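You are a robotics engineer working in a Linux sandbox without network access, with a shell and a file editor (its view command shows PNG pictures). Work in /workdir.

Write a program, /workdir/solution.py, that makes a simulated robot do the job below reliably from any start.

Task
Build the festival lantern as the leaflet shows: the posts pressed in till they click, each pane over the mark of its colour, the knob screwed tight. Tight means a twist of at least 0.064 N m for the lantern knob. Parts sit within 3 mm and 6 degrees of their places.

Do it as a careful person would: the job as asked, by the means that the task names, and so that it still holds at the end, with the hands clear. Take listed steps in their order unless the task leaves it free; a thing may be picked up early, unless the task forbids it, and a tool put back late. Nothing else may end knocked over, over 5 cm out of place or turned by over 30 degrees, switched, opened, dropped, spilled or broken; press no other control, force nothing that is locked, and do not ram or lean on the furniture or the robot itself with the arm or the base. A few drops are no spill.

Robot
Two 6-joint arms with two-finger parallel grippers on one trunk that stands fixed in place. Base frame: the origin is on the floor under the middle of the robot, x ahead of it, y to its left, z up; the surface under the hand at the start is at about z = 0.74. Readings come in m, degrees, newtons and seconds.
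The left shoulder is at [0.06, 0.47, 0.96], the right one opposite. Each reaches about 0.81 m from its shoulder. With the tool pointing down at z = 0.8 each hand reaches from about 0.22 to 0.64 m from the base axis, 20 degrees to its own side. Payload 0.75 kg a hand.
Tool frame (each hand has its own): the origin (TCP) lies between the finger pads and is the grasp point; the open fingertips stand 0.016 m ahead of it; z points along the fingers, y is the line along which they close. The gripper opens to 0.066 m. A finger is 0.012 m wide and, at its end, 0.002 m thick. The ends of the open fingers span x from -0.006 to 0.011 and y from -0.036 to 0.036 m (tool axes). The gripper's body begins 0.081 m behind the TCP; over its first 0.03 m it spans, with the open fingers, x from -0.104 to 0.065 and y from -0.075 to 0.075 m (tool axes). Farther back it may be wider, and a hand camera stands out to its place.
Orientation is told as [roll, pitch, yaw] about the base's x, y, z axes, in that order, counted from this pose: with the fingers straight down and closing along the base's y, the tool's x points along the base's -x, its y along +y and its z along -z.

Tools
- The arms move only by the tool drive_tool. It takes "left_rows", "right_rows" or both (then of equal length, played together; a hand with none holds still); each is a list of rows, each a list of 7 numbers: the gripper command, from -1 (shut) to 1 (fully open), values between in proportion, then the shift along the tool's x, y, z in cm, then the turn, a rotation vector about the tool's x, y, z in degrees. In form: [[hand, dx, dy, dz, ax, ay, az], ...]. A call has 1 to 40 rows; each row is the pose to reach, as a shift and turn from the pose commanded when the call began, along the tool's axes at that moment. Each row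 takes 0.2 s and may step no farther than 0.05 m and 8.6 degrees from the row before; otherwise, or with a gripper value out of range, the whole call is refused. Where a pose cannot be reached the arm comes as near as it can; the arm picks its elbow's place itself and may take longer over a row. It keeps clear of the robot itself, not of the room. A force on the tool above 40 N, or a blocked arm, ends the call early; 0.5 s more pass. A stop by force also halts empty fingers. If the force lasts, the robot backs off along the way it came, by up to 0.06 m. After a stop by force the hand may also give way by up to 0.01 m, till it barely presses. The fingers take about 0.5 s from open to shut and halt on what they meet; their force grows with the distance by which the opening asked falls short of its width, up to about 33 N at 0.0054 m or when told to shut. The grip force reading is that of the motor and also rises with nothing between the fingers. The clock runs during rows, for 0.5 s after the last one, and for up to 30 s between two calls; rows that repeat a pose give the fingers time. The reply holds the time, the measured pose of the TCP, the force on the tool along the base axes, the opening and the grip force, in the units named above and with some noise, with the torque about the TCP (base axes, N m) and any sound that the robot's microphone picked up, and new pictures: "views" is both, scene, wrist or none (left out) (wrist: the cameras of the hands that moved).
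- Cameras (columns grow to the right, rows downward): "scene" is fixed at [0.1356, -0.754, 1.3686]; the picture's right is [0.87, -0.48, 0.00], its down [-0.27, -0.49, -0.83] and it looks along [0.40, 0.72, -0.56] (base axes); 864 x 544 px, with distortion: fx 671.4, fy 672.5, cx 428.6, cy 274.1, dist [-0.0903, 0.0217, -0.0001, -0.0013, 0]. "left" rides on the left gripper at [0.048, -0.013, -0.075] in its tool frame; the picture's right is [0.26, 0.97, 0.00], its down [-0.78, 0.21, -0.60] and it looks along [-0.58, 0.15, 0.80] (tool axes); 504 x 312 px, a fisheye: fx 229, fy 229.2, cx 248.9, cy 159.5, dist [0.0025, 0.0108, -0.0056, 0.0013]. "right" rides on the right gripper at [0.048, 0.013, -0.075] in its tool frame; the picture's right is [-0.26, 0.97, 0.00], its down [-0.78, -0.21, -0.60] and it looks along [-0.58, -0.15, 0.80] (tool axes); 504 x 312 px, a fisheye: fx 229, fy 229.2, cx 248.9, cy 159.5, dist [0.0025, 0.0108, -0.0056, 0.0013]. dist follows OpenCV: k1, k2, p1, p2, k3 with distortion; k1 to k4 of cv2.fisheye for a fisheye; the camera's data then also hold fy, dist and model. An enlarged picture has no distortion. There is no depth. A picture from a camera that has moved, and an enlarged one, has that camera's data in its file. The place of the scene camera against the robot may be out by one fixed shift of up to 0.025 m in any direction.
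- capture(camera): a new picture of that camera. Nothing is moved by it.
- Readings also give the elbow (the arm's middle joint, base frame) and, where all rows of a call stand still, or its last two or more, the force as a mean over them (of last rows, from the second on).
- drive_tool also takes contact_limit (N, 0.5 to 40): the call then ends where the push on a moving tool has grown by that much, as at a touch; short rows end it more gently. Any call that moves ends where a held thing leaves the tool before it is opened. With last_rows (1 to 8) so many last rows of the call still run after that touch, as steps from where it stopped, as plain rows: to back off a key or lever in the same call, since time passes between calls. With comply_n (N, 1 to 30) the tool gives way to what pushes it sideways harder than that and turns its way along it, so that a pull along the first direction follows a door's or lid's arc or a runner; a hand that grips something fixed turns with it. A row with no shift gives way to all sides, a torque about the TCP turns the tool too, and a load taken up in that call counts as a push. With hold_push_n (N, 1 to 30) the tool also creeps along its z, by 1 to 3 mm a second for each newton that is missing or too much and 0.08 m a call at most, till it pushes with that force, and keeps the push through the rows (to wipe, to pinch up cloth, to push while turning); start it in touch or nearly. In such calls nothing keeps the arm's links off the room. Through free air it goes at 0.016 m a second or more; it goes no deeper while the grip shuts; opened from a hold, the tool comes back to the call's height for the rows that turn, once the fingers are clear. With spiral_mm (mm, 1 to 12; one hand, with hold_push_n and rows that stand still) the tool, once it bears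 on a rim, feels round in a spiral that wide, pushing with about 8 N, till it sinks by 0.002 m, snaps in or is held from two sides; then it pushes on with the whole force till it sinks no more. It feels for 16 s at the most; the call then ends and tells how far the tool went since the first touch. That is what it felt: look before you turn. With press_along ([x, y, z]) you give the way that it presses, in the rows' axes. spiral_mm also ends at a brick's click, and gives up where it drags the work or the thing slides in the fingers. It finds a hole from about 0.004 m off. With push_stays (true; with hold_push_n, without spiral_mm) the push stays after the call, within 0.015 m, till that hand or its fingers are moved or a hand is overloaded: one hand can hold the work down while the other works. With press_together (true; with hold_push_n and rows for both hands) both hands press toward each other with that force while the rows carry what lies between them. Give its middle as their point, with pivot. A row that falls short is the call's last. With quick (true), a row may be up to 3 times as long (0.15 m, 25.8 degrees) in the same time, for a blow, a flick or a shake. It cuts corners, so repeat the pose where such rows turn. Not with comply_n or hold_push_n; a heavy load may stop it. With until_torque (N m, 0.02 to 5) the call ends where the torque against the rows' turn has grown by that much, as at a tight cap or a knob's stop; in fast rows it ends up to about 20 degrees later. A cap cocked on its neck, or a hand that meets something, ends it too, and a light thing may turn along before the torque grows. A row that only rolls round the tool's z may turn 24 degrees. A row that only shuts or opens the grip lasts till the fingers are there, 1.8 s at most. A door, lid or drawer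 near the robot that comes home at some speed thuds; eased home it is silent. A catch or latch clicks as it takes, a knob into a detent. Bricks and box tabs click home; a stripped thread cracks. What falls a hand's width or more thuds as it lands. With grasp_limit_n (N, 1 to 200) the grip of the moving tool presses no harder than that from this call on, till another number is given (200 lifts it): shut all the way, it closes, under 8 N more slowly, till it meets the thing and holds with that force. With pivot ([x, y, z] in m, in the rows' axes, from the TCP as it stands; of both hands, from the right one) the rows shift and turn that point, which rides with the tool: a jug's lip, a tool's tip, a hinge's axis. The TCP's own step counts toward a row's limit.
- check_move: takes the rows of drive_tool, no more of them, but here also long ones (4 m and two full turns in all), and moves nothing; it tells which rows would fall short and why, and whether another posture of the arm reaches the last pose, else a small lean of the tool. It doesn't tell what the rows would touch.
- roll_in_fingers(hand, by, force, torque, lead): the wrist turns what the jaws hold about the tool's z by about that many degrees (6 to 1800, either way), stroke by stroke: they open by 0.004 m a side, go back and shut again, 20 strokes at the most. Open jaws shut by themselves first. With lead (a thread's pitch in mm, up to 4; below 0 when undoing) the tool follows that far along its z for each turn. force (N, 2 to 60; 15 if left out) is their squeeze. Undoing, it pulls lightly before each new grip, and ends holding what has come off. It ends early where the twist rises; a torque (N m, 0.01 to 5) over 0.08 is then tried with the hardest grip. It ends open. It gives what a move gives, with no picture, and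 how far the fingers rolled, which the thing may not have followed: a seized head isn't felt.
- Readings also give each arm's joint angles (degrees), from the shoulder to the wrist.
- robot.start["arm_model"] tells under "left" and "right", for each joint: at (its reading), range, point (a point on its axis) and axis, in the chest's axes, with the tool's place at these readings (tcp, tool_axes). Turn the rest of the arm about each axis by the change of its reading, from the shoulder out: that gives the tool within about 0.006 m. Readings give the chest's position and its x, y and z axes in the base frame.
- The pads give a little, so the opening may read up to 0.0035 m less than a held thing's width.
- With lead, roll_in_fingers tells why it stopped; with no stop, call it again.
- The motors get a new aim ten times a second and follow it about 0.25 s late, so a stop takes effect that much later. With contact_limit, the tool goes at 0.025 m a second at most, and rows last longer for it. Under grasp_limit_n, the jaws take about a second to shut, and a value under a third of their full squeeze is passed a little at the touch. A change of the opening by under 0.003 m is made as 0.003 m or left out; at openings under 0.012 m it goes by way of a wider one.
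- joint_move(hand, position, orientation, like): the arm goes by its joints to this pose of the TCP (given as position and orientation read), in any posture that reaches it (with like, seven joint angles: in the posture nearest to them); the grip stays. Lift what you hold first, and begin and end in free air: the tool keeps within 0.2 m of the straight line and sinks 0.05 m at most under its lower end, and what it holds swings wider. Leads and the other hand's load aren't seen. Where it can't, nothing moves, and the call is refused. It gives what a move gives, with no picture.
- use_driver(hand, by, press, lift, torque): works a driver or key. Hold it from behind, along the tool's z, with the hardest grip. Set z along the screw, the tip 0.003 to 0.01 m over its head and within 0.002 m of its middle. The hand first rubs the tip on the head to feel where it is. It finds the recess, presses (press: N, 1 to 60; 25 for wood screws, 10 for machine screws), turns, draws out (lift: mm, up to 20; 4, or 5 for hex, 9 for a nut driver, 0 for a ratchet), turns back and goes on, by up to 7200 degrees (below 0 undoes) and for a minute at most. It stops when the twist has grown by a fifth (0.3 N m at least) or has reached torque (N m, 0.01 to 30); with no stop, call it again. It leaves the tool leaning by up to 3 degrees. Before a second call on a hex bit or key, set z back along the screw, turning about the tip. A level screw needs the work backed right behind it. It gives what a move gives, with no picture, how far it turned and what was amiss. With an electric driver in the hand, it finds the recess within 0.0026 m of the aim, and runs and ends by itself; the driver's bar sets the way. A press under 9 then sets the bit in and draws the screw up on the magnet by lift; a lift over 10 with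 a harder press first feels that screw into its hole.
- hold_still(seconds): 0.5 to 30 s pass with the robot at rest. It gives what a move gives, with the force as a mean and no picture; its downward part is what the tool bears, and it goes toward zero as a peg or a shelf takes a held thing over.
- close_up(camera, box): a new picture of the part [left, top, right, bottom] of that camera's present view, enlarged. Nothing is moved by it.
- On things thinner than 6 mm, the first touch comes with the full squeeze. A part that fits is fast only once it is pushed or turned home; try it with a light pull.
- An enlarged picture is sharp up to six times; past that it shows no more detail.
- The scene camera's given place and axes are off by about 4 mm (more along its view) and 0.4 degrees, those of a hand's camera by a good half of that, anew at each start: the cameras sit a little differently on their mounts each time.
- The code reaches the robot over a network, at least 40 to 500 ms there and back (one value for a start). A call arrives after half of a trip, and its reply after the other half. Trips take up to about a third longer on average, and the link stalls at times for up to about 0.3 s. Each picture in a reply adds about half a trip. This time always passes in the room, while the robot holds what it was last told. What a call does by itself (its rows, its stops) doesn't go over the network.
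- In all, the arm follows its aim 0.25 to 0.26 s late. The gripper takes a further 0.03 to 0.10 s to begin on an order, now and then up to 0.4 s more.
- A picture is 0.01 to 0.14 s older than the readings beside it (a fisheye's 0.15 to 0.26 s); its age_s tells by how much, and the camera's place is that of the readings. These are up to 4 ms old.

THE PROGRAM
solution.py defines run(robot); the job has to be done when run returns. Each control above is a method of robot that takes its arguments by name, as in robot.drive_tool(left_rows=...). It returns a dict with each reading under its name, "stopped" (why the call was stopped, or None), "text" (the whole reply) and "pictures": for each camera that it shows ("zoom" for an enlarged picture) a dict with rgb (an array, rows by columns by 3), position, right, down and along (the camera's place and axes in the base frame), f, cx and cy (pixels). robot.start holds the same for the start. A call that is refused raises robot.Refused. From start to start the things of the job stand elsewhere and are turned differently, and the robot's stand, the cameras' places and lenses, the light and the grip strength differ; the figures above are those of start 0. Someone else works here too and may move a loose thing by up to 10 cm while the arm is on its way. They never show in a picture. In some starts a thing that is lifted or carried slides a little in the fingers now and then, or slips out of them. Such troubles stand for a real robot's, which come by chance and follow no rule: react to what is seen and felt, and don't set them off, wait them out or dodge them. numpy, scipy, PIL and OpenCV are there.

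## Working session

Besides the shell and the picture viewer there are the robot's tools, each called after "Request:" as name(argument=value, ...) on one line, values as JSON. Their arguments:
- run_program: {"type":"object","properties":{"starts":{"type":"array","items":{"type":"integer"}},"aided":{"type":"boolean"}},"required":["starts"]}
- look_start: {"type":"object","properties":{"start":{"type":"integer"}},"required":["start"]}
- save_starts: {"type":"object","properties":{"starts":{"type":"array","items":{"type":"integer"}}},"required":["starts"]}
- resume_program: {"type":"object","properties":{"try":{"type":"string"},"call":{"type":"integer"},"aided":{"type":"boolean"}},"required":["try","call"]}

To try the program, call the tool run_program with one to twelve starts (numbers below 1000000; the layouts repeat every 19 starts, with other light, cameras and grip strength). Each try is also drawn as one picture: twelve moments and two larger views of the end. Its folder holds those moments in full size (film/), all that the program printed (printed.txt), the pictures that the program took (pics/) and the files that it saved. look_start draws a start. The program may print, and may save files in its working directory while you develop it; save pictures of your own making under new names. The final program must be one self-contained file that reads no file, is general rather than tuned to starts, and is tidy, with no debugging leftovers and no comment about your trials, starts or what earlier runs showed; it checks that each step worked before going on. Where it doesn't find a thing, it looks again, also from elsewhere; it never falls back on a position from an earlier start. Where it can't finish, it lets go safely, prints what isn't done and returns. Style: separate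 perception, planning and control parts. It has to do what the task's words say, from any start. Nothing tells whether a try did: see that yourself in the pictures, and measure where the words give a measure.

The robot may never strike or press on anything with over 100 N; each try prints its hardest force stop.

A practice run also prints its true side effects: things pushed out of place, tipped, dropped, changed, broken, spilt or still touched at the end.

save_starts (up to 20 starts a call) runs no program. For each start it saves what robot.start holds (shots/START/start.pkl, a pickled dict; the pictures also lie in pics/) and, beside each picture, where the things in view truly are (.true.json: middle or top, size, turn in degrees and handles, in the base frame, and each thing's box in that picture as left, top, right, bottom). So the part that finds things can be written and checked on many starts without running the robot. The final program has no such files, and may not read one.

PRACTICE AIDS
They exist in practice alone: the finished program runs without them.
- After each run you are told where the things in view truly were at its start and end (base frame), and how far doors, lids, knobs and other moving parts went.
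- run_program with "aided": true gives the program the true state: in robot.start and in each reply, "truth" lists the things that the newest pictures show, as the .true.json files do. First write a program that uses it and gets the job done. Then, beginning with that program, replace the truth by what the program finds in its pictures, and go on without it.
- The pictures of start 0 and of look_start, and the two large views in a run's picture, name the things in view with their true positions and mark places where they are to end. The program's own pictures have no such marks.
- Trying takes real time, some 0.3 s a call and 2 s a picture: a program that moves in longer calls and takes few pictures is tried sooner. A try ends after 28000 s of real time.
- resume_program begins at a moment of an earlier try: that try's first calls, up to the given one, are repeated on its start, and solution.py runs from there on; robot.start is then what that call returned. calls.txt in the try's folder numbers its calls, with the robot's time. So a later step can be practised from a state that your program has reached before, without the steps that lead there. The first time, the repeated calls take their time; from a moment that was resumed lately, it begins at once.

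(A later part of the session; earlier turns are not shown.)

```bash
cd /workdir && cat dev/src/g_look.py dev/src/f_arm.py
```

```text
# ======================================================================================
# Looking
# ======================================================================================

# The places on the table at which each hand looks when it searches.
SEARCH_PLACES = {"right": [(0.33, -0.27), (0.52, -0.2), (0.5, -0.48), (0.38, -0.05), (0.3, -0.55)],
                 "left": [(0.42, 0.22), (0.38, 0.05), (0.45, 0.4)]}
# For each kind of thing: the height of its frame over its ground, and the least score and share that count as seen.
SIGNS = {"base": (22 * MM, 0.25, 0.56), "rack": (0, 0.3, 0.55), "tray": (0, 0.25, 0.4), "candle": (0, 0.3, 0.65),
         "ring": (8 * MM, 0.4, 0.5), "dome": (0, 0.5, 0.5), "knob": (0, 0.45, 0.5), "post": (PEG, 0.5, 0.5),
         "pane": (0, 0.5, 0.76)}


def loose_spread(kind, shifts, turn=3.0, tilt=1.0, about=np.eye(4)):
    """The uncertainty of a thing that stands somewhere; the turn of a round one does not matter."""
    return spread_of(shifts, (tilt, tilt, 0.05 if kind in ROUND_KINDS else turn), about)


class Lookout:
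    """Moves the hand cameras about, and keeps the world up to date by what they see."""

    def __init__(self, arms, world):
        self.arms, self.world = arms, world
        self.sightings, self.placing = [], 0
        self.table_pictures = []

    def clearance(self, arm):
        held = self.world.on(arm)
        load = (held[0].shape, held[0].local) if held else None
        return Clearance(self.world, max(arm.opening, (arm.grip + 1) / 2 * FULL_OPENING), load, held)

    def withdraw(self, arm, least=0.0):
        """Lifts a hand straight up till it is clear of everything, or as far as it can."""
        clearance, target = self.clearance(arm), None
        for height in np.arange(0.01, 0.17, 0.01):
            if arm.chain.line(arm.q, shift(z=height) @ arm.pose, 0.02) is None:
                break
            target = shift(z=height) @ arm.pose
            if height >= least and clearance(target) > 0.015:
                break
        if target is not None:
            arm.slide(target, 8 * MM, free=False)

    def go(self, arm, q):
        """Takes a hand, with what it holds, to a posture by a free way."""
        if not arm.anchored:
            arm.anchor()
        path = None if q is None else plan_route(arm.chain, self.clearance(arm), arm.q, q)
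        if path is None:
            raise Upset(f"the {arm.side} hand finds no free way")
        arm.travel(path)

    def view(self, arm, target, distance, roll=0, tilt=0):
        """Takes a hand to where it sees a point. Tells whether it can."""
        if not self.world.on(arm):
            arm.set_opening(FULL_OPENING)
        q = free_view(arm.chain, self.clearance(arm), target, distance, roll * DEG, tilt * DEG)
        if q is not None:
            self.go(arm, q)
        return q is not None

    def park(self, arm):
        side = 1 if arm.side == "left" else -1
        self.go(arm, arm.chain.joints(frame(tool_rotation(side * 10 * DEG), (0.36, side * 0.52, 1.04))))

    def call(self, side):
        """The arm of one side, with the other one out of its way."""
        for arm in self.arms.values():
            if arm.side != side and abs(arm.pose[1, 3]) < 0.49:
                self.park(arm)
        return self.arms[side]

    def close_up(self, arm, thing, border=8):
        return arm.close_up(apply(thing.pose, self.world.group(thing).corners), border)

    def fit(self, picture, thing, spread, slides=()):
        others = self.world.scenery([thing, *self.world.landmarks(thing)])
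        return fit_slid(picture, self.world.group(thing), thing.pose, spread, others, slides)

    def measure(self, arm, thing, spread, picture=None, slides=()):
        """Places a thing exactly by a close-up. Tells whether it was there."""
        fit = self.fit(picture or self.close_up(arm, thing), thing, spread, slides)
        seen = fit.share > SIGNS[thing.kind][2] - 0.01 * len(self.world.on(thing, "pane")) and fit.count > 8
        if seen:
            thing.put(fit.pose, thing.holder)
        return seen

    def recognise(self, arm, view, thing, tries=3):
        """Looks for a thing in a wide picture, and makes sure of it by a close-up. Tells whether it was found."""
        height, least_score, least_share = SIGNS[thing.kind]
        before, parts, fits = thing.pose, self.world.on(thing), []
        tilt = 0.3 if thing.kind in ("base", "rack") else 1
        for score, pose in view.spot(pattern_with(thing.kind, height, parts), tries):
            thing.put(self.world.on_tray(pose, height) if thing.kind in LOOSE_KINDS else shift(z=height) @ pose)
            if thing.kind == "base" and len(parts) < 8 and abs(wrap(yaw_of(pose) - yaw_of(before))) > np.pi / 2:
                thing.put(thing.pose @ upright((0, 0, 0), np.pi))
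            if score > least_score and view.picture.shows(apply(thing.pose, thing.shape.corners)).mean() > 0.6:
                fits.append((score, self.fit(view.picture, thing, loose_spread(thing.kind, (3, 3, 2), tilt=tilt))))
        for _, fit in sorted(fits, key=lambda found: -found[0] - found[1].share)[:2]:
            thing.put(fit.pose)
            if fit.share > 0.7 * least_share and self.measure(arm, thing, loose_spread(thing.kind, 2, 1.5, 1.5 * tilt)):
                return True
        thing.put(before)
        return False

    def search(self, arm, things, near=()):
        """Looks from one place after the other till all these things are found."""
        missing = list(things)
        for roll, distance in ((0, 0.4), (50, 0.33), (-50, 0.33), (0, 0.27)):
            for place in [*near, *SEARCH_PLACES[arm.side]]:
                if not self.view(arm, np.array([*place[:2], TABLE]), distance, roll):
                    continue
                self.table_pictures.append(arm.capture())
                view = TopView(self.table_pictures[-1], others=[(ROBOT_PLATE, np.eye(4))])
                missing = [thing for thing in missing if not self.recognise(arm, view, thing)]
                if not missing:
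                    return
        raise Trouble("cannot find the " + " and the ".join(thing.kind for thing in missing))

    def recognise_fallen(self, arm, thing, guess):
        """Makes sure of a fallen part by two close-ups, whichever end or side it lies with. Tells whether it is there."""
        about = shift(*thing.shape.middle)
        ways = [about @ frame(turn((0, flip * DEG, 0)) @ turn(UP * spin * DEG)) @ inv(about)
                for flip in ((0,) if thing.kind == "pane" else (0, 180)) for spin in ((0, 30) if thing.kind == "post" else (0,))]
        thing.put(guess)
        for roll, size in ((30, 4), (-30, 2)):
            if not self.view(arm, thing.middle, 0.2, roll):
                return False
            picture, pose, fits = self.close_up(arm, thing, 14), thing.pose, []
            for way in ways:
                thing.put(pose @ way)
                fits.append(self.fit(picture, thing, loose_spread(thing.kind, size, 2 * size, 1.5 * size, about)))
            best = max(fits, key=lambda fit: fit.share)
            thing.put(best.pose)
            if best.share < 0.8 * SIGNS[thing.kind][2]:
                return False
        thing.fallen = tilt_of(thing.pose) > 20 * DEG
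        return best.share > SIGNS[thing.kind][2]

    def search_lost(self, arm, part, near):
        """Looks at one place after the other, each from three sides, for a part that may stand, lie or lean."""
        for place in [*near, *SEARCH_PLACES[arm.side]]:
            place, views = np.array([*place[:2], TABLE]), []
            for roll, tilt in ((0, 10), (70, 0), (-70, 0)):
                if self.view(arm, place, 0.3, roll, tilt):
                    views.append(TopView(arm.capture(), place[:2] + [[-0.17], [0.17]], self.world.scenery([part])))
                    if part.kind in LOOSE_KINDS and self.recognise(arm, views[-1], part):
                        return
            if len(views) > 1 and part.kind in FALLEN_HANDLING:
                for guess in spot_fallen(views, part.shape, part.colour or FALLEN_PAINT[part.kind]):
                    if self.recognise_fallen(arm, part, guess):
                        return
                part.put(NOWHERE)
        raise Trouble(f"cannot find the {part.kind}")

    def spot_base(self, picture, base):
        """Finds the base in a picture whose own pose is only roughly known."""
        score, pose = TopView(picture, others=[(ROBOT_PLATE, np.eye(4))]).spot(PATTERNS["base"], 1)[0]
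        pose = shift(z=BASE_HEIGHT) @ pose
        if abs(wrap(yaw_of(pose) - yaw_of(base.pose))) > np.pi / 2:
            pose = pose @ upright((0, 0, 0), np.pi)
        fit = fit_pose([picture], BASE, pose, spread_of((3, 3, 10), 3), [(ROBOT_PLATE, np.eye(4))])
        found = score > 0.45 and fit.share > 0.6
        if found:
            base.put(fit.pose)
        return found

    def find_base(self, arm, base):
        if self.spot_base(arm.capture(), base):
            return
        for place in [(0.38, -0.05), (0.38, -0.2), (0.42, 0.05), *SEARCH_PLACES[arm.side]]:
            if self.view(arm, np.array([*place, TABLE]), 0.36, 0, 10) and self.spot_base(arm.capture(), base):
                return
        raise Trouble("cannot find the base")

    def count_sightings(self, arm):
        return sum(sighting[0] == arm.side for sighting in self.sightings)

    def calibrate(self, arm, base):
        """Sights the base from several sides, to learn where the arm and its camera truly are."""
        chains = {side: one.chain for side, one in self.arms.items()}
        arm.set_opening(FULL_OPENING)
        for q in calibration_postures(arm.chain, Clearance(self.world, FULL_OPENING), base.pose, 5):
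            self.go(arm, q)
            self.table_pictures.append(arm.capture())
            before, spotted = base.pose, self.spot_base(self.table_pictures[-1], base)
            if norm((base.position - before[:3, 3])[:2]) > (45 if self.count_sightings(arm) < 2 else 22) * MM:
                before, self.placing = base.pose, self.placing + 1
            picture = self.close_up(arm, base)
            fit = self.fit(picture, base, spread_of(2, 1) if spotted else spread_of(4, 1.5))
            base.put(before)
            if fit.share > SIGNS["base"][2]:
                self.sightings.append((arm.side, picture.q, inv(picture.pose) @ fit.pose, self.placing))
                base.put(calibrate(chains, self.sightings)[self.placing])

    def find_rack(self, arm, rack, near=()):
        """Finds the rack, and makes sure that its row is not taken for one that begins some places earlier or later."""
        self.search(arm, [rack], near)
        for _ in range(4):
            self.view(arm, apply(rack.pose, RACK_MIDDLE), 0.36)
            picture, pose, fits = self.close_up(arm, rack, 40), rack.pose, []
            for places in (0, -1, 1):
                rack.put(pose @ shift(x=places * RACK_PITCH))
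                fits.append(self.fit(picture, rack, loose_spread("rack", 2, 1, 0.5)))
            best = max(fits, key=lambda fit: fit.share)
            rack.put(best.pose)
            if best is fits[0]:
                return

    def read_colours(self, arm, rack):
        """Tells the panes in the rack by their colours, two of each."""
        panes = self.world.on(rack, "pane")
        for roll in (None, 0, 40, -40):
            if roll is not None and not self.view(arm, panes[2].position + UP * 0.08, 0.3, roll, 15):
                continue
            picture = arm.close_up(np.vstack([apply(pane.pose, PANE.corners) for pane in panes]))
            for pane in panes:
                pane.colour = pane_colour(picture, pane.pose, self.world.scenery([pane])) or pane.colour
            if sorted(str(pane.colour) for pane in panes) == sorted(MARK_COLOURS):
                return
        raise Trouble("cannot tell the colours of the panes")

    def free_table(self, base):
        """The grid over the table and the room at each of its cells, by the pictures taken so far."""
        for picture in self.table_pictures:
            picture.pose = picture.chain.pose(picture.q) @ picture.chain.mount
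        views = [TopView(picture, others=[(ROBOT_PLATE, np.eye(4))]) for picture in self.table_pictures]
        return views[0].grid, free_table(views, base.position - UP * BASE_HEIGHT)

# ======================================================================================
# Control
# ======================================================================================

STIFFNESS = np.array([250.0, 320.0, 180.0, 60.0, 135.0, 60.0])     # N m for each radian
PLAY = np.array([0.12, 0.7, 0.4, 0.25, 0.3, 0.2]) * DEG            # how far friction lets a joint trail
WAIST, SHOULDER, ELBOW, WRIST, ROLL = 0, 1, 2, 4, 5
ROLL_END = 165 * DEG


class Arm:
    """Drives one arm in joint space, making up for the sag and the friction of its joints."""

    def __init__(self, robot, side):
        self.robot, self.side = robot, side
        self.chain = Chain(robot.start, side)
        self.lens = Lens(robot.start["pictures"][side])
        sag = np.array([0.0, 1.1, 0.45, 0.0, 0.0, 0.0]) * DEG
        self.lag = np.array([sag - PLAY, sag + PLAY])     # angle less command, when turning up and down
        self.wrist_lag = -0.15 * DEG                      # the same after the wrist has taken a run-up
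        self.roll_sense = np.sign(self.chain.axes[ROLL] @ self.chain.tool[:3, 2])
        self.grip, self.clicks = 1.0, 0
        self.absorb(robot.start)
        self.cast_off()

    def absorb(self, reply):
        """Takes over the readings of a reply."""
        def reading(name):
            return np.array(reply[f"{self.side}_{name}"], float)

        rotation = Rotation.from_euler("xyz", reading("orientation"), degrees=True).as_matrix() @ FINGERS_DOWN
        self.measured = frame(rotation, reading("position"))
        self.q = self.chain.sharpen(reading("joint angles")[JOINTS] * DEG, self.measured, 0.03 * DEG)
        self.opening = float(reading("gripper_width"))
        self.clicks += any(sound in str(reply.get("heard")) for sound in ("snap", "click"))
        self.reply = reply

    @property
    def pose(self):
        return self.chain.pose(self.q)

    def anchor(self):
        """Makes a short joint move, after which the commanded pose is known exactly."""
        like = self.reply[f"{self.side}_joint angles"]
        for step in [(0, 0, 0.015), (0, 0, 0), (0.02, 0, 0), (0, 0, -0.01), (0.02, 0, -0.01)]:
            target = shift(*step) @ self.measured
            angles = Rotation.from_matrix(target[:3, :3] @ FINGERS_DOWN).as_euler("xyz", degrees=True)
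            try:
                self.absorb(self.robot.joint_move(hand=self.side, position=target[:3, 3].tolist(),
                                                  orientation=angles.tolist(), like=like))
            except self.robot.Refused:
                continue
            aim = self.chain.read_joints(target, self.q)
            if aim is not None:
                self.aim, self.anchored = aim, True
                return
        self.cast_off()

    def cast_off(self):
        """Guesses the commands, at the start and after a stop."""
        self.aim, self.anchored = self.q - self.lag.mean(0), False

    def play(self, rows, aim, **options):
        """Sends rows that end at these commanded joint angles. Returns why the arm was stopped, or None."""
        reply = self.robot.drive_tool(**{f"{self.side}_rows": [[self.grip, *map(float, row)] for row in rows]}, **options)
        self.absorb(reply)
        self.aim = aim
        stopped = reply["stopped"] or next((text for name, text in reply.items() if "out of reach" in name), None)
        if stopped:
            self.cast_off()
        return stopped

    def drive(self, aims):
        """Goes through commanded joint angles, one row for each or more."""
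        steps, last = [], self.aim
        for aim in aims:
            move = gap(self.chain.read_pose(last), self.chain.read_pose(aim))
            count = int(np.ceil(max(norm(move[:3]) / 0.045, norm(move[3:]) / (7.8 * DEG), 1)))
            steps += [last + (aim - last) * (i + 1) / count for i in range(count)]
            last = aim
        while steps:
            origin = inv(self.chain.read_pose(self.aim))
            moves = (untwist(origin @ self.chain.read_pose(aim)) for aim in steps[:40])
            rows = [np.r_[move[:3] * 100, move[3:] / DEG]
                    for move in itertools.takewhile(lambda move: norm(move[3:]) < 165 * DEG, moves)]
            stopped = self.play(rows, steps[len(rows) - 1])
            if stopped:
                raise Upset(stopped)
            steps = steps[len(rows):]

    def roll(self, angle, step, **options):
        """Turns the last joint alone to an angle. Returns why the arm was stopped, or None."""
        turns = np.linspace(0, angle - self.aim[ROLL], int(abs(angle - self.aim[ROLL]) / step) + 2)[1:]
        rows = [(0, 0, 0, 0, 0, self.roll_sense * part / DEG) for part in turns]
        return self.play(rows, np.r_[self.aim[:ROLL], angle], **options)

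    def travel(self, path):
        """Goes briskly along a path of joint angles, to within a few millimetres."""
        self.drive([q - self.lag.mean(0) for q in path])

    def creep(self, path, free=True):
        """Goes slowly along a path, each command leading its joint by the lag that was last seen.

        free tells that nothing is touched on the way, so that the lag can be learnt from it.
        """
        aims, aim, turned, sense = [], self.aim, self.q, np.zeros(6)
        for q in path:
            moving = np.abs(q - turned) > 0.03 * DEG
            sense, turned = np.where(moving, np.sign(q - turned), sense), np.where(moving, q, turned)
            aim = np.select([sense > 0, sense < 0], q - self.lag, aim)
            aims.append(aim)
        self.drive(aims + aims[-1:])
        if free and self.anchored:
            miss = np.clip(self.q - path[-1], -0.5 * DEG, 0.5 * DEG)
            self.lag += miss * np.array([sense > 0, sense < 0]) * np.where(miss * sense < 0, 0.8, 0.5)

    def slide(self, target, step=5 * MM, **options):
        """Creeps straight to a pose."""
        path = self.chain.line(self.q, target, step)
        if path is None:
            raise Upset(f"the {self.side} hand cannot reach on")
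        self.creep(path, **options)

    def rise(self, height, step=8 * MM, **options):
        """Goes straight up or, where that is out of reach, up and back toward the shoulder."""
        inward = unit((self.chain.shoulder - self.pose[:3, 3]) * [1, 1, 0])
        targets = [frame(position=(UP + inward * back) * height) @ self.pose for back in (0, 0.15, 0.3, 0.5, 0.8)]
        self.slide(next((one for one in targets if self.chain.line(self.q, one, step)), targets[0]), step, **options)

    def drag(self, poses):
        """Draws a load through these poses as far as they can be reached, and makes up for what the arm trails."""
        path = [self.q]
        for pose in poses:
            q = self.chain.joints(pose, path[-1])
            if q is None:
                break
            path.append(q)
        self.creep(path, free=False)
        self.drive([self.aim + (path[-1] - self.q) * share for share in (0.3, 0.6, 0.9, 0.9)])

    def eased_aim(self):
        """Commands at which the joints rest in the middle of their play."""
        return self.aim + np.clip(self.q - self.lag.mean(0) - self.aim, -PLAY, PLAY)

    def steps_to(self, tip, goal):
        """The turns of waist, shoulder and wrist that bring the tip, a point of the tool, to a goal."""
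        joints, q = [WAIST, SHOULDER, WRIST], self.q.copy()
        for _ in range(2):
            point = apply(self.chain.pose(q), tip)
            q[joints] += np.linalg.solve(self.chain.jacobian(q, point)[:3, joints], goal - point)
        return q - self.q

    def settle(self, tip, goal, tolerance=0.6 * MM, tries=10):
        """Sets waist and wrist so that the shoulder alone would take the tip to the goal. Returns the miss.

        The other joints rest, since they move in jerks. The wrist does so too, unless it takes a run-up.
        """
        aim = self.eased_aim()
        for attempt in range(tries + 1):
            steps = self.steps_to(tip, goal)
            misses = np.abs(steps) * norm(self.chain.jacobian(self.q, apply(self.pose, tip))[:2], axis=0)
            miss = np.hypot(misses[WAIST], misses[WRIST])
            if miss < tolerance * (1 + 0.08 * attempt) or attempt == tries:
                return miss
            wanted, aims = self.q + steps, []
            waist, wrist = misses[[WAIST, WRIST]] > 0.6 * tolerance
            sense = int(steps[WAIST] < 0)
            if waist:
                aim[WAIST] = wanted[WAIST] - self.lag[sense, WAIST]
            if wrist:
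                aim[WRIST] = wanted[WRIST] - self.wrist_lag
                aims = [aim - 0.9 * DEG * (np.arange(6) == WRIST)] * 2
            self.drive(aims + [aim.copy()])
            error = np.clip(self.q - wanted, -0.3 * DEG, 0.3 * DEG)
            self.lag[sense, WAIST] += 0.45 * error[WAIST] * waist
            self.wrist_lag += 0.35 * error[WRIST] * wrist

    def sink(self, tip, goal):
        """Takes the tip to the goal's height by the shoulder alone."""
        step = self.steps_to(tip, goal)[SHOULDER]
        aim = self.eased_aim()
        first, last = aim[SHOULDER], self.q[SHOULDER] + step - self.lag[int(step < 0), SHOULDER]
        self.drive([np.where(np.arange(6) == SHOULDER, angle, aim) for angle in [*np.linspace(first, last, 6), last]])

    def dip(self, target, tip, step=2 * MM, **options):
        """Creeps a short way to a pose with the elbow at rest, since the elbow moves in jerks."""
        start, path = apply(self.pose, tip), [self.q]
        way = apply(target, tip) - start
        count = int(norm(way) / step) + 1
        for left in np.arange(count - 1, -1, -1) / count:
            path.append(self.chain.nudge(path[-1], shift(z=-way[2] * left) @ target, tip, [ELBOW]))
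        self.creep(path[1:], **options)

    def bear_down(self, tip, force, start):
        """Adds to the commands at the start what makes the tip push straight down with a force."""
        aim = start - self.chain.jacobian(self.q, apply(self.pose, tip))[2] * force / STIFFNESS
        self.drive([self.aim + (aim - self.aim) * share for share in (0.25, 0.5, 0.75, 1, 1)])

    def press(self, tip, force):
        self.bear_down(tip, force, self.eased_aim())
        self.relax()

    def screw(self, force, torque, step):
        """Bears down and rolls on as far as the wrist can. Tells whether the twist reached the torque."""
        self.bear_down(np.zeros(3), force, self.eased_aim())
        stopped = self.roll(min(ROLL_END, self.aim[ROLL] + 39 * step), step, until_torque=torque)
        if stopped and "torque" not in stopped:
            raise Upset(stopped)
        self.relax()
        return bool(stopped)

    def relax(self):
        aim = self.q - self.lag.mean(0)
        self.drive([(self.aim + aim) / 2, aim])

    def set_opening(self, opening):
        self.grip = float(np.clip(2 * opening / FULL_OPENING - 1, -1, 1))

    def move_fingers(self, opening):
        self.set_opening(opening)
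        self.drive([self.aim] * 2)

    def grips(self, width):
        """Whether the fingers are shut on something of about this width."""
        return self.grip < -0.99 and max(width - 3.5 * MM, 0.25 * width) < self.opening < width + 1.3 * MM

    def fingers(self, pose=None, opening=None):
        """The two fingers as shapes with their poses."""
        pose = self.pose if pose is None else pose
        half = (self.opening if opening is None else opening) / 2
        return [(FINGERS[0], pose @ shift(y=half)), (FINGERS[1], pose @ shift(y=-half))]

    def as_picture(self, data):
        self.q = self.chain.sharpen(self.q, camera_pose(data) @ inv(self.chain.given_mount), 0.005 * DEG)
        picture = Picture(data, self.pose @ self.chain.mount, self.fingers())
        picture.chain, picture.q = self.chain, self.q
        return picture

    def capture(self):
        return self.as_picture(self.robot.capture(camera=self.side)["pictures"][self.side])

    def close_up(self, points, border=4):
        """An enlarged picture of the part of the view in which these points lie."""
        pixels = self.lens.project(apply(inv(self.pose @ self.chain.mount), points))
        low = np.clip(pixels.min(0) - border, 0, self.lens.size - 30)
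        high = np.clip(pixels.max(0) + border, low + 30, self.lens.size)
        reply = self.robot.close_up(camera=self.side, box=[int(v) for v in (*low, *high)])
        return self.as_picture(reply["pictures"]["zoom"])
```

```bash
cd /workdir && cat dev/src/b_shapes.py && cat dev/src/a_geometry.py
```

```text
# ======================================================================================
# The shapes of the things
# ======================================================================================

TABLE = 0.74
WORK_AREA = np.array([(0.12, -0.72), (0.8, 0.6)])
TABLE_SAMPLES = box(np.arange(0.25, 0.7, 0.015), np.arange(-0.65, 0.45, 0.015), [TABLE])
TRAY_FLOOR = 4 * MM
BASE_HEIGHT = 22 * MM
SOCKET_CIRCLE = 62 * MM
PEG, POST_BODY, POST_TOP = 13 * MM, 106 * MM, 116 * MM
RING_HEIGHT = 11 * MM
RECESS, SPIGOT, NECK_TOP, THREAD_TOP = 7 * MM, 6 * MM, 53 * MM, 60 * MM
RACK_PITCH = 46 * MM
TRAY_INSIDE = np.array([133, 113]) * MM
RACK_MIDDLE = np.array([2.5 * RACK_PITCH, 0.05, 0.04])
PANE_COLOURS = ("pink", "orange", "teal")
MARK_COLOURS = PANE_COLOURS * 2

# The colours of the things under even light.
PAINT = {
    "pink": (205, 75, 145), "orange": (235, 130, 55), "teal": (45, 140, 150), "red": (190, 40, 50),
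    "wood": (150, 95, 70), "table": (195, 160, 125),
}
# How paints of little colour differ from the table (see tints_of), and how much that varies.
PLAIN_PAINT = {
    "table": ((0, 0, -0.05), (0.07, 0.07, 0.3)), "wood": ((0.16, -0.02, -0.37), (0.06, 0.08, 0.25)),
    "wax": ((-0.15, 0.16, 0.2), (0.07, 0.08, 0.35)), "brass": ((-0.03, -0.45, -0.3), (0.12, 0.2, 0.5)),
    "blue": ((-0.35, 0.5, -0.6), (0.12, 0.15, 0.35)), "dark": ((0.2, 0.05, -1.5), (0.22, 0.2, 0.5)),
}


def contrast(left, right):
    """The way in which the colour changes across an edge, from its right to its left."""
    return unit(np.log(np.array(PAINT[left], float) / PAINT[right]))


class Shape:
    """Convex solids, and the edges by which a camera can place them.

    outlined are those solids whose silhouettes show; lines are (points, tangents) or
    (points, tangents, contrast) of edges that are fixed on the thing.
    """

    def __init__(self, solids=(), outlined=(), lines=(), step=2 * MM):
        self.outlined = [Solid(corners) for corners in outlined]
        self.solids = [Solid(corners) for corners in solids] + self.outlined
        self.lines, self.step = list(lines), step
        self.hull = Solid(np.vstack([solid.corners for solid in self.solids]))
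        self.corners = self.hull.corners
        self.middle = (self.corners.min(0) + self.corners.max(0)) / 2

    def cloud(self):
        """Points all over the surface."""
        return thin_out(np.vstack([solid.surface(5 * MM) for solid in self.solids]), 6 * MM)

    def edges(self, eye):
        """Points, tangents and contrasts of the edges that the thing does not hide itself."""
        parts = self.lines + [solid.silhouette(eye, self.step) for solid in self.outlined]
        points, tangents = (np.vstack([part[i] for part in parts]) for i in (0, 1))
        tints = np.vstack([np.tile(part[2] if len(part) > 2 else np.zeros(3), (len(part[0]), 1)) for part in parts])
        shown = ~self.hides(eye, points, -0.15 * MM)
        return points[shown], tangents[shown], tints[shown]

    def hides(self, eye, points, margin):
        hidden = np.zeros(len(points), bool)
        near = np.flatnonzero(self.hull.hides(eye, points, max(margin, 0)))
        if len(near):
            for solid in self.solids:
                hidden[near] |= solid.hides(eye, points[near], margin)
        return hidden


class Group:
    """Several shapes, each with its pose, that a camera places as one."""

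    def __init__(self, members):
        self.members = members
        self.corners = np.vstack([apply(pose, shape.corners) for shape, pose in members])

    def edges(self, eye):
        parts = []
        for shape, pose in self.members:
            points, tangents, tints = shape.edges(apply(inv(pose), eye))
            points = apply(pose, points)
            shown = np.ones(len(points), bool)
            for other, place in self.members:
                if place is not pose:
                    shown &= ~other.hides(apply(inv(place), eye), apply(inv(place), points), -0.15 * MM)
            parts.append((points[shown], tangents[shown] @ pose[:3, :3].T, tints[shown]))
        return tuple(np.vstack(part) for part in zip(*parts))


def round_edge(radius, z, middle=(0, 0, 0), step=3 * MM):
    return along_path(polygon(radius, z, 48) + middle, step)


def socket_pose(k):
    """In the base's frame, the place of post k."""
    return upright(SOCKET_CIRCLE * heading(60 * DEG * k))


def bay_pose(k):
    """In the base's frame, the place of the pane over mark k, between posts k and k + 1."""
    angle = (30 + 60 * k) * DEG
    return upright(SOCKET_CIRCLE * np.cos(30 * DEG) * heading(angle), angle + np.pi / 2)


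def mark_corners(k):
    corners = np.array([(48, -17, 0), (72, -17, 0), (72, 17, 0), (48, 17, 0)]) * MM
    return apply(upright((0, 0, 0), (30 + 60 * k) * DEG), corners)


def make_base():
    """The frame lies in the middle of the top, with x toward socket 0."""
    lines = [(*along_path(mark_corners(k), 3 * MM, trim=1.5 * MM), contrast(colour, "wood"))
             for k, colour in enumerate(MARK_COLOURS)]
    lines.append(along_path(polygon(88 * MM, 0, 6), 4 * MM, trim=2 * MM))
    return Shape([lathe([(88 * MM, -BASE_HEIGHT), (88 * MM, 0)], 6)], lines=lines)


def make_post():
    """The frame lies where the peg begins, with x toward a groove."""
    section = [(5.3, 0.7), (8.62, 2.58), (9.6, 0)]
    top = [(5.8, 0), (9.3, 1.3), (9.6, 0)]
    rib = np.array([(u, side * v, z) for z, corners in ((3.5, section), (103.4, section), (106, top))
                    for u, v in corners for side in (1, -1)]) * MM
    ribs = [apply(upright((0, 0, 0), (30 + 60 * k) * DEG), rib) for k in range(6)]
    core = lathe([(5.8 * MM, 0), (5.8 * MM, POST_BODY)], 6, 30 * DEG)
    peg = lathe([(4 * MM, -PEG), (5.2 * MM, 2 * MM - PEG), (5.2 * MM, 0)], 6, 30 * DEG)
    pin = lathe([(4.05 * MM, POST_BODY), (4.05 * MM, POST_BODY + 6 * MM), (1.8 * MM, POST_TOP)], 16)
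    return Shape([core, peg], ribs + [pin], [round_edge(1.8 * MM, POST_TOP, step=0.5 * MM)], 1.5 * MM)


def make_pane():
    """The frame lies in the middle of the foot, with y across the faces."""
    outline = [(22.5, 0), (25.5, 3), (25.5, 101), (22.5, 104)]
    return Shape(outlined=[np.array([(s * x, y, z) for x, z in outline for s in (1, -1) for y in (-1.5, 1.5)]) * MM])


def make_ring():
    """The frame lies in the middle of the underside, with x toward a hole."""
    piece = np.array([(80, 0), (60, 34.64), (36.1, 20.85), (41.7, 0)]) * MM
    pieces = [apply(upright((0, 0, 0), 60 * DEG * k), [(x, side * y, z) for x, y in piece for z in (0, RING_HEIGHT)])
              for k in range(6) for side in (1, -1)]
    lines = [along_path(polygon(80 * MM, RING_HEIGHT, 6), 3 * MM, trim=2 * MM), round_edge(41.7 * MM, RING_HEIGHT)]
    lines += [round_edge(6.3 * MM, RING_HEIGHT, socket_pose(k)[:3, 3]) for k in range(6)]
    return Shape(pieces, lines=lines)


def make_dome():
    """The frame lies in the middle of the underside."""
    shell = [(46, 6)] + [(46 * np.cos(a), 9.5 + 31 * np.sin(a)) for a in np.linspace(0, 80 * DEG, 9)]
    neck, stud = [(11.4, 38), (11.4, 52), (10.5, 53)], [(2.9, 53), (2.9, 63.5), (2, 65)]
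    return Shape([lathe(np.array([(40, 0), (40, 6)]) * MM)], [lathe(np.array(p) * MM) for p in (shell, neck, stud)])


def tray_sides(xs, ys):
    """The four sides of a tray that spans these millimetres."""
    sides = [box((x, x + 6 * s), ys, (0, 11)) for x, s in zip(xs, (1, -1))]
    sides += [box(xs, (y, y + 6 * s), (0, 11)) for y, s in zip(ys, (1, -1))]
    return [corners * MM for corners in sides]


def make_rack():
    """The tray with its two racks. The frame lies on the table under the first post, x along the row."""
    batten = np.array([(-13, -14), (243, -14), (247, -10), (247, 10), (243, 14), (-13, 14), (-17, 10), (-17, -10)])
    rails = [[(-15, y, 24), (245, y, 24)] for y in (97, 143)]
    lines = [along_path(np.c_[batten, np.full(8, 19)] * MM, 5 * MM)]
    lines += [along_path(np.array(rail) * MM, 5 * MM, closed=False) for rail in rails]
    solids = [np.array([(x, y, z) for x, y in batten for z in (4, 19)]), box((-17, 247), (97, 143), (4, 24))]
    return Shape([corners * MM for corners in solids] + tray_sides((-23, 253), (-42, 192)), lines=lines)


def make_tray():
    """The tray that holds the ring. The frame lies on the table under its middle."""
    rim = np.array([(139, 119, 11), (-139, 119, 11), (-139, -119, 11), (139, -119, 11)]) * MM
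    return Shape(tray_sides((-139, 139), (-119, 119)), lines=[along_path(rim, 6 * MM, trim=20 * MM)])


BASE, POST, PANE, RING, DOME = make_base(), make_post(), make_pane(), make_ring(), make_dome()
RACK, TRAY = make_rack(), make_tray()
CANDLE = Shape(outlined=[lathe(np.array(profile) * MM) for profile in
                         ([(19, 0), (19, 38.5), (17.8, 40)], [(2.2, 40), (4, 45), (0.8, 58)])])

KNOB = Shape(outlined=[lathe(np.array(profile) * MM) for profile in
                       ([(12, 0), (12, 14.5), (11, 16), (4.6, 20.5)], [(4.6, 20.5), (3.3, 25.5), (0.3, 28)])], step=1.5 * MM)

# One finger in the tool's frame, with its tip on the plane y = 0, and the rest of the hand.
FINGER_PARTS = [
    np.vstack([box((-2, 8), (0, 3), [17]), box((-28, 20), (4.5, 26), [-35])]) * MM,
    np.vstack([box((-28, 20), (4.5, 26), [-35]), box((-34, 27), (6, 28), [-47, -75])]) * MM,
]
FINGERS = [Shape([part * [1, side, 1] for part in FINGER_PARTS]) for side in (1, -1)]
HAND = Shape([box((-50, 28), (-75, 75), (-72, -200)) * MM, box((-104, 0), (-45, 45), (-90, -140)) * MM,
              box((25, 65), (-30, 30), (-68, -95)) * MM])
PAD = np.array([2.5, 0, 11]) * MM        # where the fingertips press
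FINGERTIP = np.array([3, 0, 16.5]) * MM
FULL_OPENING = 0.066
ROBOT_PLATE = Shape([box((0.05, 0.175), (-0.6, 0.6), (0.82, 0.855))])
SHAPES = {"robot": ROBOT_PLATE, "tray": TRAY, "rack": RACK, "base": BASE, "candle": CANDLE, "post": POST, "pane": PANE,
          "ring": RING, "dome": DOME, "knob": KNOB}
ROUND_KINDS = ("candle", "dome", "knob")
LOOSE_KINDS = (*ROUND_KINDS, "ring")


class Pattern:
    """The paints by which a thing is first made out in a wide picture.

    A patch holds a paint, a height over the table, points about the thing's middle and a weight,
    which is negative where the paint should not be. period is the turn after which it looks the same.
    """

    def __init__(self, patches, period=0.0, step=6 * DEG):
        self.patches = [(paint, height * MM, points, weight) for paint, height, points, weight in patches]
        self.yaws = np.arange(0, max(period, step) - step / 2, step)


def patch(xs, ys):
    """Points all over a rectangle that is given in millimetres."""
    return box(np.arange(xs[0], xs[1] + 0.1, 1.5), np.arange(ys[0], ys[1] + 0.1, 1.5), [0]) * MM


def band(inner, outer, corners=48):
    """Points between two regular polygons with these radii in millimetres."""
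    return np.vstack([along_path(polygon(r * MM, 0, corners), 1.5 * MM)[0] for r in np.arange(inner + 0.5, outer, 1.5)])


def border(xs, ys, inner, outer):
    """Points along a rectangle, from inner to outer millimetres outside it."""
    points = patch(np.add(xs, (-outer, outer)), np.add(ys, (-outer, outer)))
    outside = np.abs(points[:, :2] / MM - [np.mean(xs), np.mean(ys)]) - [np.ptp(xs) / 2, np.ptp(ys) / 2]
    return points[outside.max(1) > inner]


def marks(*bays):
    return np.vstack([apply(upright((0, 0, 0), (30 + 60 * k) * DEG), patch((48, 72), (-17, 17))) for k in bays])


PATTERNS = {
    "base": Pattern([("pink", 22, marks(0, 3), 0.5), ("pink", 22, marks(1, 2, 4, 5), -0.5), ("pink", 22, band(0, 40), -0.5),
                     ("teal", 22, marks(2, 5), 0.5), ("teal", 22, marks(0, 1, 3, 4), -0.5), ("teal", 22, band(0, 40), -0.5)], np.pi),
    "ring": Pattern([("wood", 23, band(52, 78, 6), 1), ("wood", 23, band(0, 34), -0.6), ("wood", 23, band(84, 96, 6), -0.6)], 60 * DEG, 4 * DEG),
    "tray": Pattern([("blue", 8, border((-139, 139), (-119, 119), -14, -2), 1),
                     ("blue", 8, border((-139, 139), (-119, 119), 2, 14), -1)], np.pi, 3 * DEG),
    "dome": Pattern([("red", 12, band(0, 42), 0.6), ("red", 30, band(0, 30), 0.4), ("red", 12, band(54, 66), -1)]),
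    "candle": Pattern([("wax", 4, band(0, 17), 0.4), ("wax", 22, band(0, 17), 0.3), ("wax", 41, band(9, 17), 0.3),
                       ("wax", 4, band(23, 30), -0.5), ("wax", 41, band(23, 30), -0.5)]),
    "knob": Pattern([("brass", 6, band(0, 10), 0.3), ("brass", 15, band(0, 10), 0.3), ("brass", 8, band(18, 26), -0.5),
                     (("table", "blue"), 8, band(18, 30), 0.4)]),
    "rack": Pattern([("blue", 8, border((-23, 253), (-42, 192), -12, -2), 1),
                     ("blue", 8, border((-23, 253), (-42, 192), 2, 12), -1)], 2 * np.pi, 3 * DEG),
}
FALLEN_PAINT = {"post": ("dark", "wood"), "candle": "wax", "knob": "brass", "dome": "red"}
# What a part shows where it stands on another thing: its paint, points, their heights and its weight.
PART_PATCHES = {"post": ("dark", band(0, 6), (30, 95), 1), "pane": (PANE_COLOURS, patch((-22, 22), (0, 0)), (45, 95), 1),
                "ring": ("wood", band(52, 78, 6), (11,), 5), "dome": ("red", band(0, 36), (15,), 7)}


def pattern_with(kind, floor, parts):
    """The pattern of a thing whose frame lies so high over the table, with these parts standing on it."""
    own, spots = PATTERNS[kind], {}
    parts = [part for part in parts if part.kind in PART_PATCHES]
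    total = sum(PART_PATCHES[part.kind][3] for part in parts)
    share = min(0.05 * total, 0.6)
    for part in parts:
        paint, points, heights, weight = PART_PATCHES[part.kind]
        for height in heights:
            key = part.colour or paint, round((floor + part.local[2, 3]) / MM + height, -1)
            spots.setdefault(key, []).append((apply(part.local, points), share * weight / total / len(heights)))
    patches = [(paint, height / MM, points, weight * (1 - share)) for paint, height, points, weight in own.patches]
    patches += [(*key, np.vstack([points for points, _ in spot]), sum(weight for _, weight in spot)) for key, spot in spots.items()]
    return Pattern(patches, 2 * np.pi, 4 * DEG) if parts else own
"""Builds the festival lantern: candle, six posts, six panes, crown ring, dome and knob.

The file has five parts: geometry, the shapes of the things, perception, planning and
control; the job itself follows at the end. Units are metres, radians and newtons.
"""
import contextlib
import functools
import itertools

import cv2
import numpy as np
from scipy.ndimage import map_coordinates
from scipy.optimize import least_squares
from scipy.spatial import ConvexHull
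from scipy.spatial.transform import Rotation

MM = 1e-3
DEG = np.pi / 180
UP = np.array([0.0, 0.0, 1.0])
FINGERS_DOWN = np.diag([-1.0, 1.0, -1.0])
inv = np.linalg.inv
norm = np.linalg.norm


class Trouble(Exception):
    """A step cannot be done."""


class Upset(Trouble):
    """Things are not as they were thought to be; a new look may mend that."""


# ======================================================================================
# Geometry
# ======================================================================================

def frame(rotation=np.eye(3), position=(0, 0, 0)):
    pose = np.eye(4)
    pose[:3, :3], pose[:3, 3] = rotation, position
    return pose


def turn(vector):
    return cv2.Rodrigues(np.asarray(vector, float))[0]


def shift(x=0.0, y=0.0, z=0.0):
    return frame(position=(x, y, z))


def upright(position, yaw=0.0):
    return frame(turn(UP * yaw), position)


def twist(step):
    """The pose that a shift and a rotation vector stand for."""
    return frame(turn(step[3:6]), step[:3])


def untwist(pose):
    return np.r_[pose[:3, 3], Rotation.from_matrix(pose[:3, :3]).as_rotvec()]


def gap(pose, target):
    """Shift and turn, along the base axes, that take a pose to a target."""
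    return np.r_[target[:3, 3] - pose[:3, 3],
                 Rotation.from_matrix(target[:3, :3] @ pose[:3, :3].T).as_rotvec()]


def apply(pose, points):
    return np.asarray(points, float) @ pose[:3, :3].T + pose[:3, 3]


def unit(vectors):
    return vectors / np.maximum(norm(vectors, axis=-1, keepdims=True), 1e-12)


def heading(angle):
    return np.array([np.cos(angle), np.sin(angle), 0.0])


def bearing(vector):
    return np.arctan2(vector[1], vector[0])


def yaw_of(pose):
    return bearing(pose[:3, 0])


def tilt_of(pose):
    return np.arccos(np.clip(pose[2, 2], -1, 1))


def wrap(angle, period=2 * np.pi):
    return (angle + period / 2) % period - period / 2


def polygon(radius, z, corners, start=0.0):
    angles = start + np.arange(corners) * 2 * np.pi / corners
    return np.c_[radius * np.cos(angles), radius * np.sin(angles), np.full(corners, z)]


def lathe(profile, corners=36, start=0.0):
    """The corners of a body of revolution with the given (radius, height) profile."""
    return np.vstack([polygon(r, z, corners, start) for r, z in profile])


def box(xs, ys, zs):
    return np.array(list(itertools.product(xs, ys, zs)), float)


def along_path(corners, step, closed=True, trim=0.0):
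    """Points and tangents spread evenly along a polyline, keeping off its corners by trim."""
    corners = np.asarray(corners, float)
    ends = np.roll(corners, -1, axis=0)
    if not closed:
        corners, ends = corners[:-1], ends[:-1]
    tangents = unit(ends - corners)
    lengths = np.maximum(norm(ends - corners, axis=1) - 2 * trim, 0)
    edges = np.r_[0, np.cumsum(lengths)]
    count = max(int(edges[-1] / step), 1)
    way = (np.arange(count) + 0.5) * edges[-1] / count
    i = np.clip(np.searchsorted(edges, way) - 1, 0, len(corners) - 1)
    return corners[i] + tangents[i] * (way - edges[i] + trim)[:, None], tangents[i]


def thin_out(points, cell):
    return points[np.unique(np.floor(points / cell), axis=0, return_index=True)[1]]


class Solid:
    """A convex body, given by its corners."""

    def __init__(self, corners):
        hull = ConvexHull(corners)
        self.corners = np.asarray(corners)[hull.vertices]
        self.planes = np.unique(hull.equations.round(6), axis=0)
        self.triangles = np.asarray(corners)[hull.simplices]
        self.middle = self.corners.mean(0)

    def surface(self, step):
        points = [self.corners]
        for a, b, c in self.triangles:
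            count = int(max(norm(a - b), norm(b - c), norm(c - a)) / step) + 1
            i, j = np.triu_indices(count + 1)
            points.append(a + np.outer(i / count, b - a) + np.outer(1 - j / count, c - a))
        return np.vstack(points)

    def distance(self, points):
        """How far the points lie outside; a lower bound, and negative inside."""
        return (points @ self.planes[:, :3].T + self.planes[:, 3]).max(-1)

    def hides(self, eye, points, margin):
        """Whether the body, grown by the margin, lies between the eye and the points."""
        at_eye = self.planes[:, :3] @ eye + self.planes[:, 3] - margin
        slope = (points - eye) @ self.planes[:, :3].T
        slope = np.where(np.abs(slope) < 1e-12, 1e-12, slope)
        crossing = -at_eye / slope
        enter = np.where(slope < 0, crossing, 0).max(1)
        leave = np.where(slope > 0, crossing, 1).min(1)
        return np.maximum(enter, 0) < np.minimum(leave, 1)

    def silhouette(self, eye, step):
        """Points and tangents of the outline that the body shows to the eye."""
        axis = unit(self.middle - eye)
        across = unit(np.cross(axis, [0.31, 0.57, 0.11]))
        rays = self.corners - eye
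        flat = rays @ np.c_[across, np.cross(axis, across)] / (rays @ axis)[:, None]
        rim = cv2.convexHull((flat * 1000).astype(np.float32), returnPoints=False).ravel()
        return along_path(self.corners[rim], step)
```

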